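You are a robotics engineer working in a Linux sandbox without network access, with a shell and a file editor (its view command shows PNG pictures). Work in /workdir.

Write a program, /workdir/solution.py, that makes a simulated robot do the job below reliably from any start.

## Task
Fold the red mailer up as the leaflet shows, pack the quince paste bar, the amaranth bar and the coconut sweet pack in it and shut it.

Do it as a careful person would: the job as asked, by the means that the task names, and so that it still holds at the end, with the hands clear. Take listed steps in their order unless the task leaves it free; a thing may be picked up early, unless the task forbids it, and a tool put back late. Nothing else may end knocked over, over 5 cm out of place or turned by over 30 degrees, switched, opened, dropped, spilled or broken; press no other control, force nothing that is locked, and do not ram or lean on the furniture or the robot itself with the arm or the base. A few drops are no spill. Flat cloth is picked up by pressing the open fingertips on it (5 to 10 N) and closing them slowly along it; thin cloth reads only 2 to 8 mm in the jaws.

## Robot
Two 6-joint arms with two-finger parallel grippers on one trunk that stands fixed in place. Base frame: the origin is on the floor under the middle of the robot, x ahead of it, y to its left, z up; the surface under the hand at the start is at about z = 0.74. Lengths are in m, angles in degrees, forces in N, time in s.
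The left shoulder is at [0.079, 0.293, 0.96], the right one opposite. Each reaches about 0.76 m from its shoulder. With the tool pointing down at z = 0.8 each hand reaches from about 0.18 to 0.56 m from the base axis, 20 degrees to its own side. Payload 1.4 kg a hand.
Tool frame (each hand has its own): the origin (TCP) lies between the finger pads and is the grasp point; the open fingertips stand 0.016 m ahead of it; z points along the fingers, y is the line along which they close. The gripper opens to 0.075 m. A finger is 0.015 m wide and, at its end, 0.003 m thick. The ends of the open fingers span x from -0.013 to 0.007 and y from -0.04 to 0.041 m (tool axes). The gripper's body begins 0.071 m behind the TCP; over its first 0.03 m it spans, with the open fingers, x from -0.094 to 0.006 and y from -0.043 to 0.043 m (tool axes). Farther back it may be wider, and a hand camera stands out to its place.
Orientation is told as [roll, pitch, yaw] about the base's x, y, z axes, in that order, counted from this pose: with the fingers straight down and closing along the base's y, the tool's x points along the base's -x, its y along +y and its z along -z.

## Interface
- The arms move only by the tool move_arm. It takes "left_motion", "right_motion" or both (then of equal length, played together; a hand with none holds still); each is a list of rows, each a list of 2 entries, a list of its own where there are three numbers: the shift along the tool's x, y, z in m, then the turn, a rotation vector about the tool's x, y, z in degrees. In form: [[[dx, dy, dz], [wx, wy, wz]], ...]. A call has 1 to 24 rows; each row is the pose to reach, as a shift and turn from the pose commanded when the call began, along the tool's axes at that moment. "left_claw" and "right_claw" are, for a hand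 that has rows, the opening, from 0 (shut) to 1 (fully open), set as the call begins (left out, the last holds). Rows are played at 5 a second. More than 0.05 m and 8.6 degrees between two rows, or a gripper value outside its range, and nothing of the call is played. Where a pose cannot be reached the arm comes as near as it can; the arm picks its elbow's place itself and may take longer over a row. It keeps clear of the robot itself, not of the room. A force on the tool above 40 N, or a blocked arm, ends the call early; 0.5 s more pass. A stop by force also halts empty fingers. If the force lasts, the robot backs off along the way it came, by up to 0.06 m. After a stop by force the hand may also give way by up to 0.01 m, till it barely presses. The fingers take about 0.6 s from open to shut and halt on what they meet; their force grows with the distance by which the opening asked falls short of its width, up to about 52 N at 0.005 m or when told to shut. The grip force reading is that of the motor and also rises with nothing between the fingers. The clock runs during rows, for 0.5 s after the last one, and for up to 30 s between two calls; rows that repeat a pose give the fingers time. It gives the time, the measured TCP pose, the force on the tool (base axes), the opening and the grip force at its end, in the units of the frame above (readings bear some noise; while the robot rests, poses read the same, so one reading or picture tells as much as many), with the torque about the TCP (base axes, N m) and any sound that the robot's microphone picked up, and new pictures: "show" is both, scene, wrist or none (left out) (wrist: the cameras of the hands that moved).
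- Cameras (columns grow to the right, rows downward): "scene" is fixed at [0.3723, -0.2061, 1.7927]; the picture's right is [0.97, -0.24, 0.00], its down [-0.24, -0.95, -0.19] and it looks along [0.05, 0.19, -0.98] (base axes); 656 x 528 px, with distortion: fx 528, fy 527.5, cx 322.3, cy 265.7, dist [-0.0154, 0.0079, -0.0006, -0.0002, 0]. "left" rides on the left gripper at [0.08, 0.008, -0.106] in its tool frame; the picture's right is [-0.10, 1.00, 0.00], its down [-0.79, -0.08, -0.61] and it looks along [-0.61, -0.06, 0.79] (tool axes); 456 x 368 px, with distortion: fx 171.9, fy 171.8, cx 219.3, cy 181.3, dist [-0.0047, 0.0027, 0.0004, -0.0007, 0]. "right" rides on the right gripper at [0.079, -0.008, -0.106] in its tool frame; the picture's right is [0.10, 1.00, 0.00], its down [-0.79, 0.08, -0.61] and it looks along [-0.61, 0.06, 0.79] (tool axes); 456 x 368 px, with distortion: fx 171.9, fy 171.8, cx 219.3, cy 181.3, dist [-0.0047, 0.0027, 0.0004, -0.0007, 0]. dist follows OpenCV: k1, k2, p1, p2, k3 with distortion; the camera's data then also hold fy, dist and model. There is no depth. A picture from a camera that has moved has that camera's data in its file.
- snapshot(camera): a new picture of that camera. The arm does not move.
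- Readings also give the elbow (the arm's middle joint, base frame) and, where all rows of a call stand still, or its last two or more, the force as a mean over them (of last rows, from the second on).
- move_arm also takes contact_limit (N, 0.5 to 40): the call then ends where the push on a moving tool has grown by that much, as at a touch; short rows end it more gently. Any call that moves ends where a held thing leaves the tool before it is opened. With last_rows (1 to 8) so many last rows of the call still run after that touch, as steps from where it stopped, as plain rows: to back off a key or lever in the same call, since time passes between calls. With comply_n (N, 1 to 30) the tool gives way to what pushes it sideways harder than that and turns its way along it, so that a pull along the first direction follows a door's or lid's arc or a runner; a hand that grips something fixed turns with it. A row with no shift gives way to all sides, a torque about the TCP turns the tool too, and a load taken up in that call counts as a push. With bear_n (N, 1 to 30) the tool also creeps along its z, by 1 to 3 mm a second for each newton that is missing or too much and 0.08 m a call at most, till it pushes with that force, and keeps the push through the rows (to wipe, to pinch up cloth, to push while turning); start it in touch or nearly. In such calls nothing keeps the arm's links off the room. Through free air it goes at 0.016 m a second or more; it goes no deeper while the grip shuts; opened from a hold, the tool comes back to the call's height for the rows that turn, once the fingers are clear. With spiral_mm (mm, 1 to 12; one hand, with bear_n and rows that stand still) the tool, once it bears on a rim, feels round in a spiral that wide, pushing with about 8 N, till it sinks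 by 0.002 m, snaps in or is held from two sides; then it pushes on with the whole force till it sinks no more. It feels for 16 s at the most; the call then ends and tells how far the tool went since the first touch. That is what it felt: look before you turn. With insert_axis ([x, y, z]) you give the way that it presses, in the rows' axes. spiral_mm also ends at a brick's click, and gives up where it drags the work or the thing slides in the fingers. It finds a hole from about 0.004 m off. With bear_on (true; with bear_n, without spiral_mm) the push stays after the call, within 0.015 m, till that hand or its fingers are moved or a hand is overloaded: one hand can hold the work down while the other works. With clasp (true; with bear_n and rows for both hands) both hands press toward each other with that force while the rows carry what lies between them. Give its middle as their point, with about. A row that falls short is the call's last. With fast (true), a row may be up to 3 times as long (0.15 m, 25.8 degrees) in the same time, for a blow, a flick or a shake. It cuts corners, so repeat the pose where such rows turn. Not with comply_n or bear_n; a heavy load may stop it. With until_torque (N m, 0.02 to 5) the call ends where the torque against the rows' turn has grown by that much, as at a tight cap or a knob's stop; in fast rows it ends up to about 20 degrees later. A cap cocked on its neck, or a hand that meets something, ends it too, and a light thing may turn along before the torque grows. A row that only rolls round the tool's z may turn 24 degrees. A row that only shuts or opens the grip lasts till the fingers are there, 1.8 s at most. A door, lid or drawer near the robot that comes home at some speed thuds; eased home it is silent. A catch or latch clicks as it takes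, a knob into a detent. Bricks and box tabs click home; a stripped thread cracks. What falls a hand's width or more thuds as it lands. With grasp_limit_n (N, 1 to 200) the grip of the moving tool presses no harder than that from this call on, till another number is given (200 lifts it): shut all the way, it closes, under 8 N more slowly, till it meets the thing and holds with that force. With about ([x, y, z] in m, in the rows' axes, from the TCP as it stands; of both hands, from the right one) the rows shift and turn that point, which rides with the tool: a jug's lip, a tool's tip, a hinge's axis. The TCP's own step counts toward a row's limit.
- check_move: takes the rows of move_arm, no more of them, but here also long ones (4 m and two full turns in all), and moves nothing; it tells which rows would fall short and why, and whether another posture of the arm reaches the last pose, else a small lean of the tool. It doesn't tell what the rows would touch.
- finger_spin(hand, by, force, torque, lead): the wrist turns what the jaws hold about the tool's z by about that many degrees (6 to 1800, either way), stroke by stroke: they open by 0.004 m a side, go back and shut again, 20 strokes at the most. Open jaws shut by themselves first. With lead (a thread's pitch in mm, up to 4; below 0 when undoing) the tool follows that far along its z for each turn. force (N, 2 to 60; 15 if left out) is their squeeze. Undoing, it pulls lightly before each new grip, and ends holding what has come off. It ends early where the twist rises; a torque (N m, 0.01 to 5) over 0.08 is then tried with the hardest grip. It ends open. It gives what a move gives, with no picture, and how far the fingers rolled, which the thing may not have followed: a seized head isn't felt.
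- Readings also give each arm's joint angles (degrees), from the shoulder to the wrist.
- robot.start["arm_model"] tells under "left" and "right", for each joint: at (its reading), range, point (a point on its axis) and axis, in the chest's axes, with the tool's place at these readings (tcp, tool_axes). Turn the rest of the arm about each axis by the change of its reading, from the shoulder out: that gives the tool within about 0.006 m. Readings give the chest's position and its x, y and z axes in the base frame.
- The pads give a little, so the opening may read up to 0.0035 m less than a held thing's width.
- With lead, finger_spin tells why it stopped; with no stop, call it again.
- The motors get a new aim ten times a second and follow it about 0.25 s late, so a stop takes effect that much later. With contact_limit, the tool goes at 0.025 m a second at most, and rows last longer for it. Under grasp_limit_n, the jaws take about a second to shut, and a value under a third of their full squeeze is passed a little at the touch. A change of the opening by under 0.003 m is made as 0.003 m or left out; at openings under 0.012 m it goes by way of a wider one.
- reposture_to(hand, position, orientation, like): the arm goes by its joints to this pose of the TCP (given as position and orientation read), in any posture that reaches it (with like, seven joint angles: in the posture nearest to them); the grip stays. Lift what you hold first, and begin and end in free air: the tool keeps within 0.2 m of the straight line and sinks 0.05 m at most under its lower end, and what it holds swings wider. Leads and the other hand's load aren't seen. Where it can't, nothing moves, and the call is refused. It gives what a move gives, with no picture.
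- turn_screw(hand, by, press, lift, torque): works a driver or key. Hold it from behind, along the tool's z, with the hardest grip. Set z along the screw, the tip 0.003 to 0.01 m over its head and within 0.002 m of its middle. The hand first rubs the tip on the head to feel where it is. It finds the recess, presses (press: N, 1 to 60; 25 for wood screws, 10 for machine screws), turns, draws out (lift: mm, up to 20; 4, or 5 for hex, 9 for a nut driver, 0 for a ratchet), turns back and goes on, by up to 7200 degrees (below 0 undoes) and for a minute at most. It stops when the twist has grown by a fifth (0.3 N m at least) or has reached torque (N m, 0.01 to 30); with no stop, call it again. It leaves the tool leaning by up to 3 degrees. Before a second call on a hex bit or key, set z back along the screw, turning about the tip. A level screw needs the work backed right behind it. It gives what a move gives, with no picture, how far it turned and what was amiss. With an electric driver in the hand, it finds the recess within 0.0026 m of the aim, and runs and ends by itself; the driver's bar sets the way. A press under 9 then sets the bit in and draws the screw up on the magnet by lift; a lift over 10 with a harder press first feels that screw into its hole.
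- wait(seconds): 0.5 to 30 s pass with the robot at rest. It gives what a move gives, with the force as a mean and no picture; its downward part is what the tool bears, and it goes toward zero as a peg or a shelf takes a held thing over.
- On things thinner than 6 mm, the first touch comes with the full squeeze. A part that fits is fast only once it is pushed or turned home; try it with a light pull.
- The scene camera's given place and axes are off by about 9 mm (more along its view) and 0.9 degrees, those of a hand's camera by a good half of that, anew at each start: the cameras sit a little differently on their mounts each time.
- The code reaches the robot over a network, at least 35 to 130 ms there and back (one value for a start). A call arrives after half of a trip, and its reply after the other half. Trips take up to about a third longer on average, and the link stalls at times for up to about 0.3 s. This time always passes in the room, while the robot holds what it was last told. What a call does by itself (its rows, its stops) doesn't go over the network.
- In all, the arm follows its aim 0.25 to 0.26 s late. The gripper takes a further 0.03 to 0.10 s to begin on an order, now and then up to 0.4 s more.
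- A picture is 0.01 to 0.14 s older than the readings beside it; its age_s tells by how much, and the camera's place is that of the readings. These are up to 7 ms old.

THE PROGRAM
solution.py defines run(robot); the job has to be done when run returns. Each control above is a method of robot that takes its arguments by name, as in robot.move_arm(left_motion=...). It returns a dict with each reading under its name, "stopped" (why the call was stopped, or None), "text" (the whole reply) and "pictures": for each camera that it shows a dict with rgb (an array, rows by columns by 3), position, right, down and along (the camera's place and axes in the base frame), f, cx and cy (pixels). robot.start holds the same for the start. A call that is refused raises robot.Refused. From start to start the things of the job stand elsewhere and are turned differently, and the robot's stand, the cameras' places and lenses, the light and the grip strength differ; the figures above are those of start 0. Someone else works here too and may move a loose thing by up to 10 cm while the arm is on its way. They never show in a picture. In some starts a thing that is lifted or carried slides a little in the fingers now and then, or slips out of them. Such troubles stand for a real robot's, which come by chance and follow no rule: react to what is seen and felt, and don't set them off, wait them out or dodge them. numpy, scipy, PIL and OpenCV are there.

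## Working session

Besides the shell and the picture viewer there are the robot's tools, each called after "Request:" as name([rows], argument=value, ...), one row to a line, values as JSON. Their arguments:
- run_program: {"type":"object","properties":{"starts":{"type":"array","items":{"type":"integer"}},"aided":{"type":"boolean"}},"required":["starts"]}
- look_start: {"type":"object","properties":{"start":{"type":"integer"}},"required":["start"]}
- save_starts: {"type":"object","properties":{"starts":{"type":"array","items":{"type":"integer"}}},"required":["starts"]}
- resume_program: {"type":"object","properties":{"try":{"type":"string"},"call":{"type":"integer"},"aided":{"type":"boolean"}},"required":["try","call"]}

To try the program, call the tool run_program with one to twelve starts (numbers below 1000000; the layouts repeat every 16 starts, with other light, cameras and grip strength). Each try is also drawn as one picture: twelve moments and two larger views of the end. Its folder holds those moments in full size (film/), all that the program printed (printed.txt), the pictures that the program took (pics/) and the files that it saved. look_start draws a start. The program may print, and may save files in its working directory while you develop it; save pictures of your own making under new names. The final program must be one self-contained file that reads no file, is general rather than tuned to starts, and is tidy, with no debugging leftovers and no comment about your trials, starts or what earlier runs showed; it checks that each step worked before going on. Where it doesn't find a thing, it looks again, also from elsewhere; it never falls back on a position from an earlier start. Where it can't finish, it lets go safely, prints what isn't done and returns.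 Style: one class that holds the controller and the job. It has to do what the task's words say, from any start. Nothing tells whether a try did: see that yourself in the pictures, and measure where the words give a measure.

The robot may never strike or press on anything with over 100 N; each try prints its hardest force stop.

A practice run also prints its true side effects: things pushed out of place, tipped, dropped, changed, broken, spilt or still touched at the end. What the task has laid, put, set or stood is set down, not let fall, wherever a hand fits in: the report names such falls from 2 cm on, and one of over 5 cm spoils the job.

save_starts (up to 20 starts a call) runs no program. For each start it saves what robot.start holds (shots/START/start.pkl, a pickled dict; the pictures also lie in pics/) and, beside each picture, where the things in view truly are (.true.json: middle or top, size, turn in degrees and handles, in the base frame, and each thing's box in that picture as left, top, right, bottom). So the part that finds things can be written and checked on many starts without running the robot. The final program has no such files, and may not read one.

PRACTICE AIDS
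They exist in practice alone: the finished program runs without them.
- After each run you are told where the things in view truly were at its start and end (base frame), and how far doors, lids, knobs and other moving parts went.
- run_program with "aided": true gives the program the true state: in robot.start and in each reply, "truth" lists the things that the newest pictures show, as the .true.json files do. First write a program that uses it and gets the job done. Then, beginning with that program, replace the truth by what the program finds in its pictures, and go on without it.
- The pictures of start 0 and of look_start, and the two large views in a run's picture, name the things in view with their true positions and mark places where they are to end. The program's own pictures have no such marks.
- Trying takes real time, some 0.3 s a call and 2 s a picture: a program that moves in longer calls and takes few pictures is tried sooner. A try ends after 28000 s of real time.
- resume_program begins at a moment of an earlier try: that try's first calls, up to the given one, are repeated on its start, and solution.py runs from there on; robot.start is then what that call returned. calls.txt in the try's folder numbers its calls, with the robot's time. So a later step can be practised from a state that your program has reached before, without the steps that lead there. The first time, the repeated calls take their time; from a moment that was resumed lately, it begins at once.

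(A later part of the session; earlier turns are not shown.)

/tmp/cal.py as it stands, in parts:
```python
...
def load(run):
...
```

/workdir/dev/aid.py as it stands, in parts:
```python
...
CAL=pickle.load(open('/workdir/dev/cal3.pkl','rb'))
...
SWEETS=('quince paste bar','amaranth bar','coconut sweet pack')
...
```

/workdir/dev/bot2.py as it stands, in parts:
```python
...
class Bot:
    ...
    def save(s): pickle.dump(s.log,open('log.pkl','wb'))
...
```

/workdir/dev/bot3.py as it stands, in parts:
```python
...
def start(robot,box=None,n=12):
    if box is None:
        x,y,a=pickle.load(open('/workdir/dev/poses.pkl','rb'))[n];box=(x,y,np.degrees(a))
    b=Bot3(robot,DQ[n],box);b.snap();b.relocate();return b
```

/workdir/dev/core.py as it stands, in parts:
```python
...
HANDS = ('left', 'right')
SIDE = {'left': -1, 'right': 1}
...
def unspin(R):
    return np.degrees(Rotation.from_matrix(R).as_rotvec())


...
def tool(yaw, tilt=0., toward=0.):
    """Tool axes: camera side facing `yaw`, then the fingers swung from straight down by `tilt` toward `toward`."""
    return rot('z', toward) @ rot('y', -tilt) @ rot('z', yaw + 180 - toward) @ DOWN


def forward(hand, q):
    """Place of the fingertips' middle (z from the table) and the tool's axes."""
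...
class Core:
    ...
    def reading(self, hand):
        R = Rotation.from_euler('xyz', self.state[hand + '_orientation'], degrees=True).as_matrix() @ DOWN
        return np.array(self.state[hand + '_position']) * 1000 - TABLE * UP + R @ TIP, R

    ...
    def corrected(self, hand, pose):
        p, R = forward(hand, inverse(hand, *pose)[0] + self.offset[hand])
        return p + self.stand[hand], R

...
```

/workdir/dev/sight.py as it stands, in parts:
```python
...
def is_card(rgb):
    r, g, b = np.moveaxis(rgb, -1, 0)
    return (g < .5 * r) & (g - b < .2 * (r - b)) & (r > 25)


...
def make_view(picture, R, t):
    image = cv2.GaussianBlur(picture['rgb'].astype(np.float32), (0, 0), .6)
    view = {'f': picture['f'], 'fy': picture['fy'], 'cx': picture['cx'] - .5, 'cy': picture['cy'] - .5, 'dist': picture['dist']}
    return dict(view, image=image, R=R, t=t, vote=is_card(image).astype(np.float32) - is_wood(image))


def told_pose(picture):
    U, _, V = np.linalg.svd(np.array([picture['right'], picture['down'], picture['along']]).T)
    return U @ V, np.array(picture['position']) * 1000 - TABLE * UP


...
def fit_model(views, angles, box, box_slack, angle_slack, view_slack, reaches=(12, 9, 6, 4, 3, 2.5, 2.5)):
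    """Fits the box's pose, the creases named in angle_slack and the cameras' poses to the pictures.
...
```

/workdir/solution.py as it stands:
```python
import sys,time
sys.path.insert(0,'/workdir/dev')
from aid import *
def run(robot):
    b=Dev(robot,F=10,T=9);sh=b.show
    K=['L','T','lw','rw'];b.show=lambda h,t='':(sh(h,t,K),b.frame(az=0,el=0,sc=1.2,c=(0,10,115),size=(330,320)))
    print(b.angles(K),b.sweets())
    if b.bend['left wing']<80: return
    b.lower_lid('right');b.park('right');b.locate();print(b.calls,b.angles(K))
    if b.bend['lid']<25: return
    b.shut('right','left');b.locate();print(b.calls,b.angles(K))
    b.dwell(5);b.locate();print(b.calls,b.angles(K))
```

```bash
cd /workdir; sed -n 1,22p /tmp/c4.py; cat runs/018_start12/solution.py; python3 - <<'E'
import pickle,sys,numpy as np,json
sys.path.insert(0,'/workdir/dev')
from aid import *
for n in range(16):
    s=pickle.load(open(f'shots/{n}/start.pkl','rb'))
    am=s['arm_model']
    o=f"{n} chest {s['chest position']} ax {np.round(s['chest axes'][0],3)} "
    c=Core.__new__(Core);c.state=s
    for h in HANDS:
        p,R=c.reading(h);q=np.array(s[h+'_joint angles'])[[0,1,3,4,5,6]];o+=f" {h[0]} {p.round()} fk-err {(forward(h,q)[0]-p).round(1)}"
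    print(o)
print(s['arm_model']['left'])
E
```

```text
import sys;sys.path.insert(0,'/tmp')
from cal import *
np.set_printoptions(precision=1)
def fw(hand,q,e):
    turn=spin([e[0],e[1],0])@rot('z',q[0])
    A=turn@rot('x',e[2])@rot('y',q[1])@spin([e[3],0,e[4]]);B=A@rot('y',q[2]-90)@spin([e[5],0,e[6]]);P=B@rot('y',q[3]-90)
    R=P@rot('x',90-q[4])@rot('z',-q[5])@DOWN
    p=[60,-300,220]+e[7:10]+turn@[20,0,0]+A@[0,0,264]+B@[245,0,60]+P@[0,0,-74]+R@[44,0,182.3]
    return (MIRROR@p,MIRROR@R@MIRROR) if hand=='left' else (p,R)
def model2(h,d,x):
    q=d['q']+x[:6]+x[12:18]*d['tq']+x[28:34]*(d['q']-[30,40,80,45,90,0])/57
    p,R=fw(h,q,x[18:28]);return R@spin(x[9:12])@d['mR'],p+R@(d['mt']+x[6:9]),p,R
M={'none':[],'g':range(12,18),'tilt':[18,19],'x2':[20],'up':[21,22],'roll':[22],'fore':[23,24],'tr':[25,26,27],'k':range(28,34)}
for r,DD in ALL.items():
    for h,D in DD.items():
        D=[d for d in D if d['n']>30]
        for i,d in enumerate(D):
            d['tq']=torque(h,d['q']);J=jac(h,d['q']);p,R=forward(h,d['q']);arm=R@d['mt'];J[:3]+=np.cross(np.radians(J[3:].T),arm).T
            d['W']=np.linalg.inv(np.linalg.cholesky(d['S']*.1+J@J.T*.1**2+np.diag([.1]*3+[.004]*3)))
        print(r,h,len(D))
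        for mode in ('g','g tilt','g roll','g x2','g fore','g tr','g k','g tilt roll tr k'):
            I=list(range(12))+[i for m in mode.split() for i in M[m]];sl=np.r_[[4]*6,[5]*3,[.5]*3,[1]*6,[2]*7,[5]*3,[1]*6]
import sys,time
sys.path.insert(0,'/workdir/dev')
from aid import *
class D(Aid,Core): pass
def run(robot):
    b=D(robot);b.park('left','right');b.snap();b.relocate();fr=panel_frames({},b.box)
    rng=np.random.default_rng(1);O=OUT=np.array([f[0]@p+f[1] for f,p in zip([list(fr.values())[k] for k in RIM_PANEL[RIM_CUT]],RIM_POINT[RIM_CUT])])
    for h in HANDS:
        L=[]
        while len(L)<26:
            p=np.array([rng.uniform(260,480),-SIDE[h]*rng.uniform(-60,280),rng.uniform(85,190)]);R=tool(rng.uniform(0,360),rng.uniform(0,55),rng.uniform(0,360))
            q,room=b.joints(h,(p,R))
            if room<10 or (geo.hand_pts(h,75)[0]@R.T+p)[:,2].min()<75 or (geo.hand_pts(h,75)[0]@R.T+p)[:,0].min()<190 or (geo.hand_pts(h,75)[0]@R.T+p)[:,0].max()>560: continue
            X=(O-p-R@[80,0,-122])@R@np.array([[0,1,0],[-.79,0,-.61],[-.61,0,.79]]).T
            if ((X[:,2]>0)&(abs(X[:,0])<1.25*X[:,2])&(X[:,1]>-X[:,2])&(X[:,1]<.1*X[:,2])).mean()>.42: L.append((p,R,q))
        q=inverse(h,*b.sent[h])[0]
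        while L:
            p,R,q=L.pop(int(np.argmin([abs(x[2]-q).max() for x in L])))
            b.swing({h:(p,R)},hold=2);b.snap(h)
        b.park(h)
0 chest [0.0, 0.0001, 0.9599] ax [ 1. -0.  0.]  l [361. 163. 200.] fk-err [-0.3  0.3 -0.4] r [ 284. -176.  264.] fk-err [ 0.   0.3 -0. ]
1 chest [0.0002, 0.0002, 0.96] ax [ 1. -0.  0.]  l [321.  97. 200.] fk-err [ 0.1 -0.3  0.1] r [ 355. -174.  200.] fk-err [-0.1 -0.2 -0.1]
2 chest [0.0001, 0.0, 0.9601] ax [ 1. -0.  0.]  l [277. 442. 199.] fk-err [-0.   0.2  0. ] r [ 284. -175.  256.] fk-err [-0.2  0.4  0.1]
3 chest [0.0, 0.0, 0.96] ax [ 1. -0.  0.]  l [295. 156. 269.] fk-err [-0.3 -0.   0.1] r [ 315. -113.  200.] fk-err [-0.1 -0.2 -0.4]
4 chest [0.0001, 0.0001, 0.96] ax [ 1. -0.  0.]  l [277. 346. 200.] fk-err [-0.2  0.3  0.2] r [273. -16. 200.] fk-err [-0.1  0.1 -0.1]
5 chest [-0.0, 0.0, 0.96] ax [ 1. -0.  0.]  l [299. 291. 200.] fk-err [ 0.2  0.  -0.3] r [326. -71. 200.] fk-err [0.3 0.5 0. ]
6 chest [0.0002, -0.0, 0.96] ax [ 1. -0.  0.]  l [269.  56. 198.] fk-err [ 0.   0.3 -0.2] r [ 360. -162.  200.] fk-err [ 0.3 -0.2 -0.1]
7 chest [-0.0002, -0.0002, 0.9601] ax [ 1. -0.  0.]  l [297. 315. 199.] fk-err [ 0.  -0.   0.1] r [272.  18. 200.] fk-err [ 0.2 -0.1 -0.1]
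8 chest [0.0001, 0.0, 0.96] ax [ 1. -0.  0.]  l [261.  79. 259.] fk-err [ 0.4  0.3 -0.2] r [ 298. -151.  235.] fk-err [-0.4  0.1 -0.5]
9 chest [-0.0, 0.0, 0.9601] ax [ 1. -0.  0.]  l [307. 365. 199.] fk-err [-0.2  0.1  0.1] r [269.  44. 199.] fk-err [0.  0.1 0.4]
10 chest [0.0002, -0.0002, 0.9599] ax [ 1. -0.  0.]  l [300. 454. 200.] fk-err [-0.2  0.1  0.2] r [269.  54. 200.] fk-err [-0.1  0.2  0. ]
11 chest [0.0, 0.0, 0.96] ax [ 1. -0.  0.]  l [353. 179. 200.] fk-err [ 0.  -0.1 -0.3] r [321. -96. 200.] fk-err [ 0.3 -0.2  0.3]
12 chest [-0.0, -0.0001, 0.96] ax [ 1. -0.  0.]  l [275. 191. 274.] fk-err [-0.3  0.   0. ] r [ 318. -103.  222.] fk-err [-0.4 -0.1  0.1]
13 chest [-0.0, 0.0002, 0.96] ax [ 1. -0.  0.]  l [322. 228. 258.] fk-err [ 0.   0.2 -0.1] r [266. -62. 221.] fk-err [-0.2  0.1 -0.3]
14 chest [0.0, -0.0, 0.96] ax [ 1. -0.  0.]  l [310. 124. 199.] fk-err [ 0.1  0.2 -0.2] r [ 305. -135.  231.] fk-err [0.1 0.1 0.3]
15 chest [0.0001, -0.0001, 0.9601] ax [1. 0. 0.]  l [356. 170. 200.] fk-err [ 0.  -0.1  0.1] r [325. -76. 200.] fk-err [0. 0. 0.]
{'at': [20.86, 20.44, 0.0, 86.56, 72.94, 89.77, 20.72], 'range': [[-148.0, 173.0], [-88.0, 118.0], [0.0, 0.0], [2.0, 175.0], [-88.0, 88.0], [2.0, 178.0], [-118.0, 118.0]], 'point': [[0.06, 0.3, -0.0409], [0.0787, 0.2929, 0.0], [0.0787, 0.2929, 0.0], [0.1648, 0.26, 0.2474], [0.4002, 0.1704, 0.2331], [0.4372, 0.1563, 0.1592], [0.4002, 0.1702, 0.1238]], 'axis': [[0.0, 0.0, -1.0], [0.356, 0.9345, 0.0], [0.0, 0.0, 0.0], [0.356, 0.9345, 0.0], [0.356, 0.9345, 0.0], [0.9345, -0.356, 0.0011], [0.0004, 0.0041, 1.0]], 'slides': [False, False, False, False, False, False, False], 'tcp': [0.3562, 0.1698, -0.0072], 'tool_axes': [[-1.0, 0.0025, 0.0004], [0.0025, 1.0, -0.0041], [-0.0004, -0.0041, -1.0]]}
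```

```bash
cd /workdir; python3 - <<'E'
import pickle,sys,numpy as np,json
sys.path.insert(0,'/workdir/dev')
from aid import *
for n in (12,2,19):
    L=pickle.load(open(f'runs/018_start{n}/log.pkl','rb'))
    for h in HANDS:
        x=CAL[n,h];c=Core.__new__(Core);c.offset={h:x[:6]};c.stand={h:x[25:28]*[1,SIDE[h],1]}
        o=''
        P=[(np.array([300,-SIDE[h]*y,z*1.]),tool(180)) for y,z in ((170,200),(300,200),(100,20))]
        if n<16:
            c.state=pickle.load(open(f'shots/{n}/start.pkl','rb'));P.append(c.reading(h))
        print(n,h,[ (c.corrected(h,p)[0]-p[0]).round(1) for p in P])
    p=L[0]['pic'];R,t=told_pose(p);w=make_view(p,R,t);Rb,tb=L[0]['box']
    f=fit_model([w],{},(Rb,tb*[1,1,0]),[0]*6,{},[[9,9,12,.9,.9,.9]],(12,9,6,4,3,2.5,2.5));print('scene',t,w['t']-t,unspin(w['R']@R.T),f['found'][:,1].mean(),np.sqrt(np.diag(f['spread']))[6:])
for n in range(16):
    p=pickle.load(open(f'shots/{n}/start.pkl','rb'))['pictures']['scene'];print(n,np.round(np.array(p['position'])*1000-[0,0,740]),round(p['f']),end=' | ')
print(p.keys())
E
```

```text
12 left [array([ 1.2, -9. , -3. ]), array([ 1.2, -0. , -2.8]), array([ -0.3, -12.5,  -2.8]), array([ 1.5, -8.6, -3. ])]
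12 right [array([ 1. , -6.4, -2. ]), array([-0.9, -1.6, -1.2]), array([ 2.5, -7.7, -2.9]), array([ 1.6, -7.5, -2.6])]
scene [ 247.3  -81.  1031.9] [-2.9 -0.8 -7.6] [-0.3  0.2 -1.2] 0.9795918367346939 [4.3 6.2 1.8 0.3 0.2 0.1]
2 left [array([-0.7,  1.1, -2.3]), array([-2.7,  1. , -2.1]), array([ 0. ,  1.1, -1.8]), array([-4.7,  0.1, -1.6])]
2 right [array([-1.3, -3. , -2.4]), array([-2.2,  2. , -2.6]), array([-0.9, -5.4, -1.2]), array([-0.9, -2.8, -2.5])]
scene [ 276.5  206.3 1049.5] [-3.7 -5.6 -3.8] [-0.6  0.2 -0. ] 0.9808612440191388 [3.9 4.7 3.  0.3 0.2 0.1]
19 left [array([-0.4, -4.9,  0.6]), array([0.3, 1.7, 0.5]), array([-1.1, -7.9,  0.7])]
19 right [array([-0.8, -0. , -0.6]), array([-1.2, -1.7, -0.6]), array([-1.5,  0.3,  0. ])]
scene [ 181.8 -286.6 1355.7] [-2.  -3.6 -6.3] [ 0.6 -0.3 -0.2] 0.9510204081632653 [5.9 6.5 3.  0.3 0.2 0.1]
0 [ 372. -206. 1053.] 528 | 1 [ 183. -678.  689.] 674 | 2 [ 276.  206. 1050.] 626 | 3 [ 367.  -34. 1069.] 516 | 4 [ 369.  -97. 1050.] 558 | 5 [ 215.  290. 1059.] 389 | 6 [  81.  258. 1298.] 705 | 7 [  69.  362. 1428.] 595 | 8 [  91.  162. 1071.] 699 | 9 [ 236.  -60. 1029.] 592 | 10 [  75.  152. 1037.] 580 | 11 [ 307.   -4. 1042.] 547 | 12 [ 247.  -81. 1032.] 588 | 13 [  66.  269. 1321.] 666 | 14 [ 257. -135.  998.] 537 | 15 [   8.   45. 1328.] 705 | dict_keys(['position', 'right', 'down', 'along', 'f', 'cx', 'cy', 'fy', 'dist', 'model', 'age_s', 'rgb'])
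```

```bash
cd /workdir; cat > /tmp/col.py <<'E'
import pickle,sys,numpy as np,json,glob
sys.path.insert(0,'/workdir/dev')
from aid import *
S=pickle.load(open('dev/truth16.pkl','rb'))
rows=[]
for cam in ('scene','wrist'):
  for name in SWEETS:
    row=[]
    for n in range(16):
        st=pickle.load(open(f'shots/{n}/start.pkl','rb'));best=None
        for c in (['scene'] if cam=='scene' else HANDS):
            for t in json.load(open(f'shots/{n}/pics/000_{c}.true.json'))['things']:
                if t['name']==name:
                    l,tp,r,b=t['box'];a=(r-l)*(b-tp)
                    if best is None or a>best[0]: best=(a,st['pictures'][c]['rgb'],(l+r)//2,(tp+b)//2)
        if best is None or best[0]<300: continue
        im=cv2.getRectSubPix(best[1],(70,70),(best[2],best[3]));row.append(cv2.resize(im,(140,140),interpolation=cv2.INTER_NEAREST))
    row=(row+[np.zeros((140,140,3),np.uint8)]*12)[:12];rows.append(np.hstack(row))
im=np.vstack(rows);cv2.imwrite('/tmp/a.png',im[...,::-1]);np.save('/tmp/crops.npy',im)
E
python3 /tmp/col.py
```

```text
Traceback (most recent call last):
  File "/tmp/col.py", line 14, in <module>
    l,tp,r,b=t['box'];a=(r-l)*(b-tp)
             ~^^^^^^^
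KeyError: 'box'
```

View /tmp/a.png

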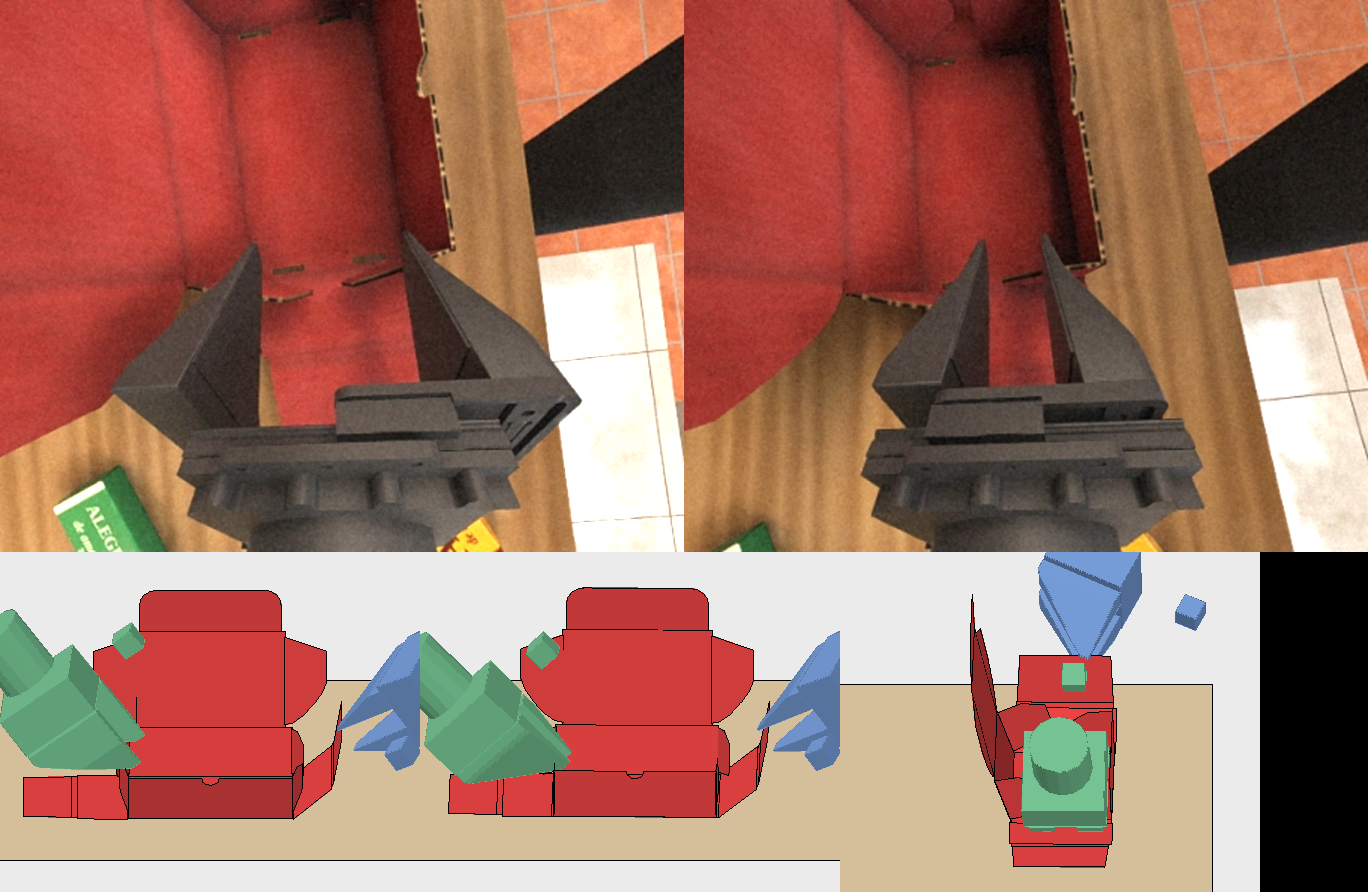

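```bash
cd /workdir; sed -i "s/if t\['name'\]==name:/if t['name']==name and 'box' in t:/" /tmp/col.py; python3 /tmp/col.py
```

```text
(no output)
```

View /tmp/a.png

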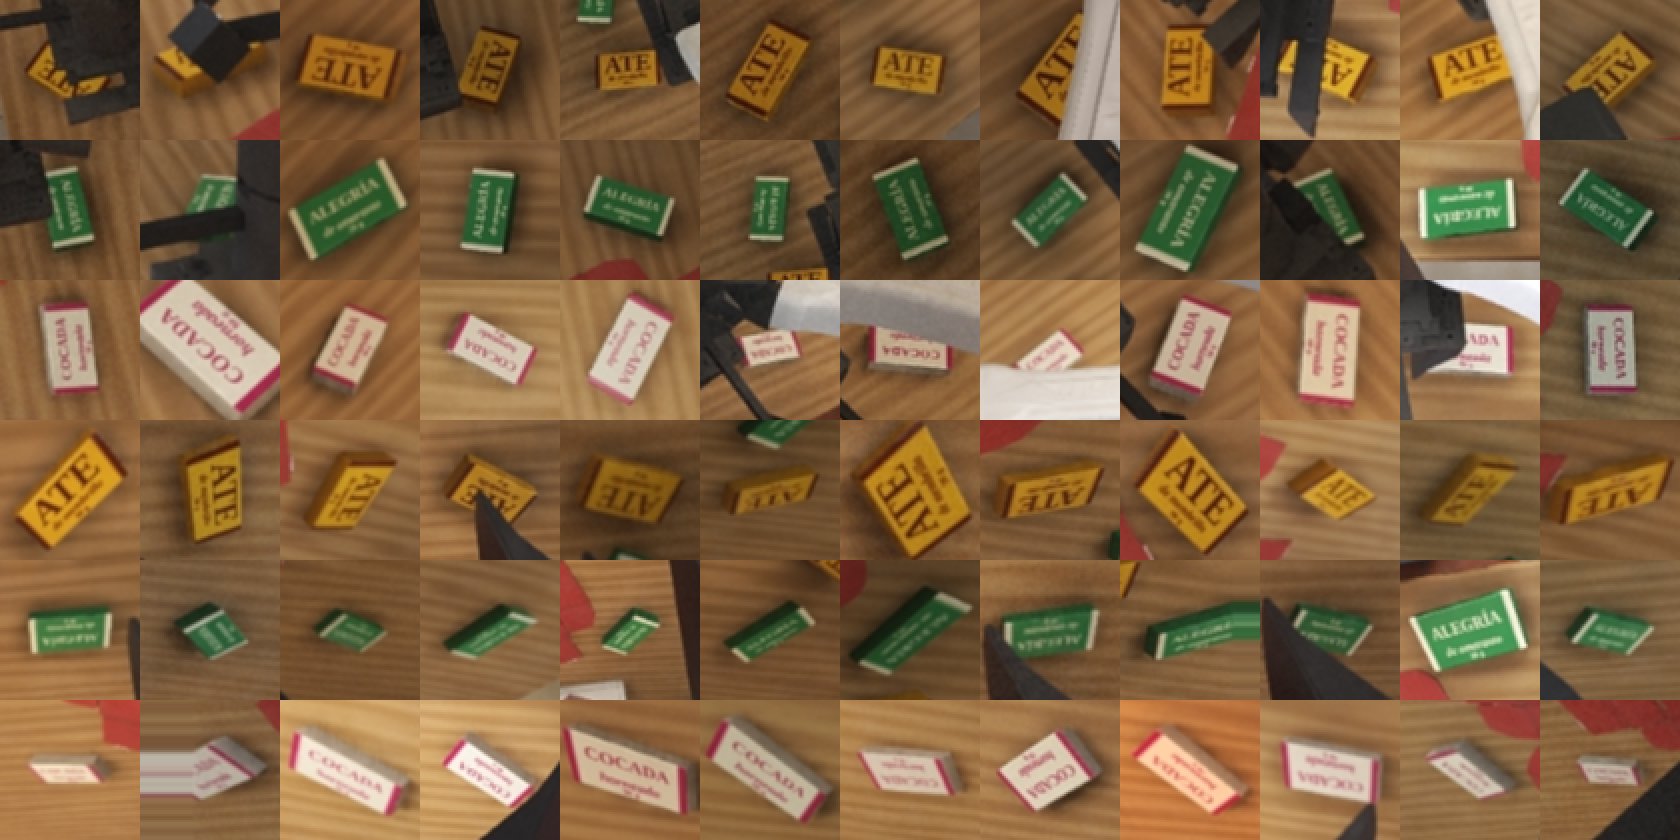

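```bash
cd /workdir; cat > /tmp/col2.py <<'E'
import pickle,sys,numpy as np,json,glob
sys.path.insert(0,'/workdir/dev')
from aid import *
np.set_printoptions(precision=2)
W=[];C=[];plot=np.zeros((700,1500,3),np.uint8)
for n in range(16):
    st=pickle.load(open(f'shots/{n}/start.pkl','rb'))
    for c in ('scene',)+HANDS:
        im=cv2.GaussianBlur(st['pictures'][c]['rgb'].astype(np.float32),(0,0),.6)
        r,g,b=np.moveaxis(im,-1,0)
        m=(g>.58*r)&(g<.88*r)&(g-b>.15*r)&(r>40)&(r<245)&(b>.2*r)
        w=np.median(im[m]/r[m][:,None],0);lum=np.median(r[m]);W.append(np.r_[w[1:],lum,m.mean()])
        im2=im*(np.array([1,.7,.42])/w)*150/lum
        k=is_card(im2);C.append(np.r_[np.median(im2[k]/im2[k][:,:1],0)[1:],np.median(im2[k][:,0]),np.median(im[k]/im[k][:,:1],0)[1:]])
        for t in json.load(open(f'shots/{n}/pics/000_{c}.true.json'))['things']:
            if t['name'] in SWEETS and 'box' in t:
                l,tp,rr,bb=t['box'];i=SWEETS.index(t['name'])
                for j,I in enumerate((im,im2)):
                    P=I[tp:bb,l:rr].reshape(-1,3);P=P[P.max(1)>45];x=np.log((P[:,1]+2)/(P[:,0]+2));y=np.log((P[:,2]+2)/(P[:,0]+2))
                    plot[np.clip(175+350*j-(y+.6)*100,0,699).astype(int),np.clip(500*i+250+x*150,0,1499).astype(int)]=np.clip(P/P.max(1)[:,None]*255,0,255)
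for j in range(2):
  for i in range(3):
    for v in (.2,.3,.5,.7,1,1.4):
        X=int(500*i+250+np.log(v)*150);Y=int(175+350*j-(np.log(v)+.6)*100)
        cv2.putText(plot,str(v),(X,340+350*j),0,.4,(255,255,255));cv2.putText(plot,str(v),(500*i,Y),0,.4,(255,255,255));plot[350*j:350*j+350:6,X]=200;plot[Y,500*i:500*i+500:6]=200
print(np.percentile(W,[0,10,50,90,100],axis=0));print(np.percentile(C,[0,10,50,90,100],axis=0))
cv2.imwrite('/tmp/a.png',plot[...,::-1])
E
python3 /tmp/col2.py
```

```text
[[  0.62   0.34 103.82   0.33]
 [  0.69   0.4  119.78   0.38]
 [  0.72   0.44 136.85   0.45]
 [  0.76   0.5  159.67   0.56]
 [  0.81   0.57 169.63   0.64]]
[[  0.32   0.22 124.28   0.31   0.23]
 [  0.34   0.27 136.48   0.34   0.27]
 [  0.36   0.29 145.79   0.36   0.31]
 [  0.36   0.3  158.05   0.39   0.35]
 [  0.37   0.31 166.83   0.41   0.38]]
```

View /tmp/a.png

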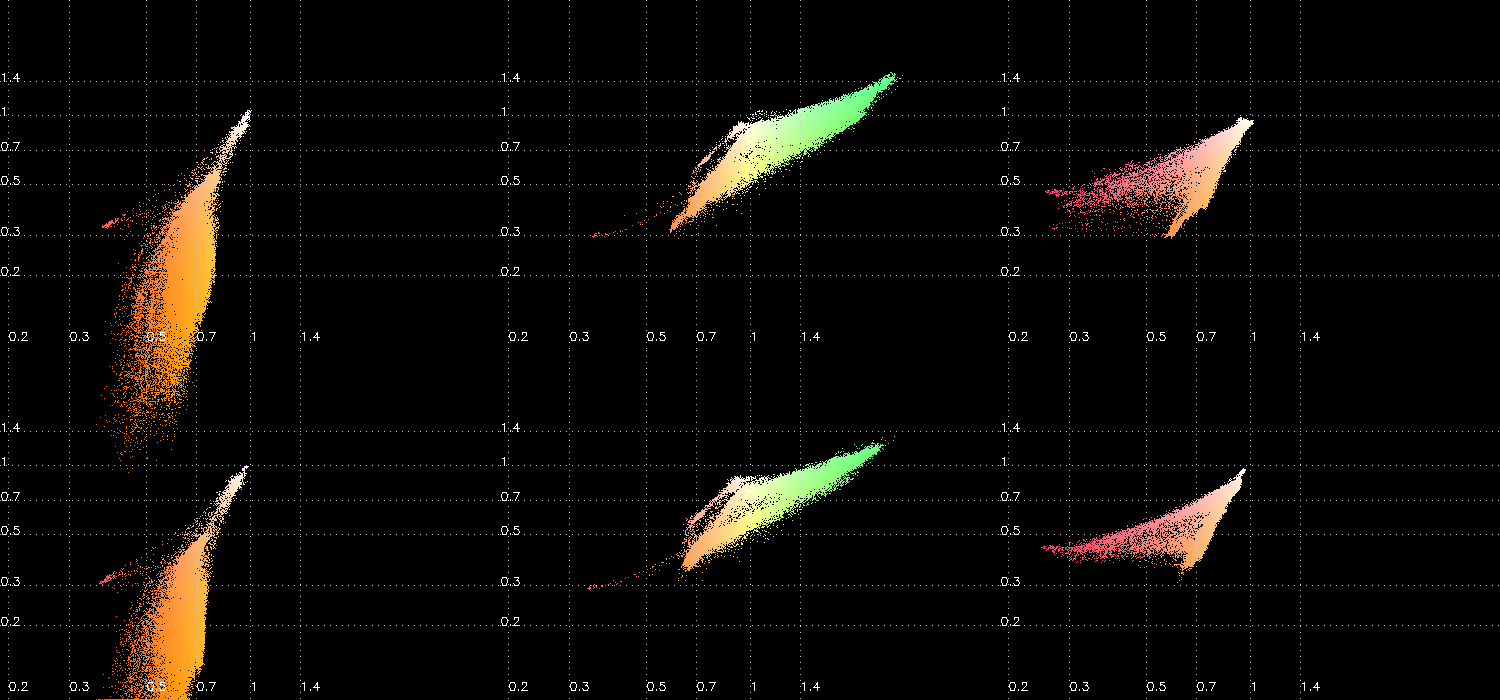

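```bash
cd /workdir; python3 - <<'E'
import pickle,sys,numpy as np,json,glob
sys.path.insert(0,'/workdir/dev')
from aid import *
np.set_printoptions(precision=2)
for n in (12,2,19):
    L=pickle.load(open(f'runs/018_start{n}/log.pkl','rb'))
    for h in HANDS:
        W=[]
        for l in L:
            if l['cam']!=h: continue
            im=cv2.GaussianBlur(l['pic']['rgb'].astype(np.float32),(0,0),.6);r,g,b=np.moveaxis(im,-1,0)
            m=(g>.58*r)&(g<.88*r)&(g-b>.15*r)&(r>40)&(r<245)&(b>.2*r);w=np.median(im[m],0);k=np.median(im[is_card(im)],0);f=np.median(im[300:360,190:260].reshape(-1,3),0)
            W.append(np.r_[w[1:]/w[0],w[0],k[1:]/k[0],k[0],f[1:]/f[0],f[0],m.mean()])
        print(n,h,np.percentile(W,[0,50,100],axis=0).round(2).tolist())
E
```

```text
12 left [[0.67, 0.42, 115.06, 0.35, 0.3, 109.95, 0.88, 0.76, 25.81, 0.1], [0.7, 0.44, 125.03, 0.36, 0.31, 123.29, 0.94, 0.9, 33.46, 0.28], [0.73, 0.46, 138.68, 0.37, 0.32, 133.0, 0.98, 0.97, 48.06, 0.52]]
12 right [[0.69, 0.42, 132.76, 0.36, 0.3, 126.99, 0.83, 0.7, 30.96, 0.18], [0.71, 0.44, 147.13, 0.36, 0.31, 140.78, 0.92, 0.87, 40.77, 0.38], [0.77, 0.52, 164.47, 0.37, 0.32, 165.19, 0.95, 0.92, 50.86, 0.53]]
2 left [[0.65, 0.39, 100.8, 0.35, 0.28, 120.66, 0.88, 0.76, 23.42, 0.12], [0.69, 0.41, 129.97, 0.36, 0.29, 139.42, 0.93, 0.89, 29.3, 0.28], [0.82, 0.6, 147.87, 0.36, 0.29, 156.03, 0.95, 0.92, 45.0, 0.52]]
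2 right [[0.67, 0.4, 100.76, 0.34, 0.26, 109.96, 0.78, 0.64, 24.59, 0.16], [0.72, 0.45, 122.49, 0.35, 0.28, 127.78, 0.9, 0.82, 31.96, 0.37], [0.8, 0.54, 142.2, 0.36, 0.28, 141.26, 0.93, 0.89, 42.39, 0.48]]
19 left [[0.7, 0.48, 92.26, 0.38, 0.35, 97.51, 0.92, 0.93, 24.08, 0.19], [0.75, 0.5, 106.44, 0.39, 0.36, 110.95, 1.01, 1.05, 30.66, 0.35], [0.77, 0.52, 117.26, 0.39, 0.37, 121.52, 1.05, 1.12, 43.9, 0.48]]
19 right [[0.71, 0.48, 125.38, 0.38, 0.35, 122.3, 0.86, 0.79, 29.69, 0.13], [0.75, 0.5, 138.68, 0.39, 0.36, 139.21, 0.96, 0.97, 37.77, 0.29], [0.75, 0.51, 167.41, 0.4, 0.37, 160.15, 1.01, 1.08, 55.93, 0.52]]
```

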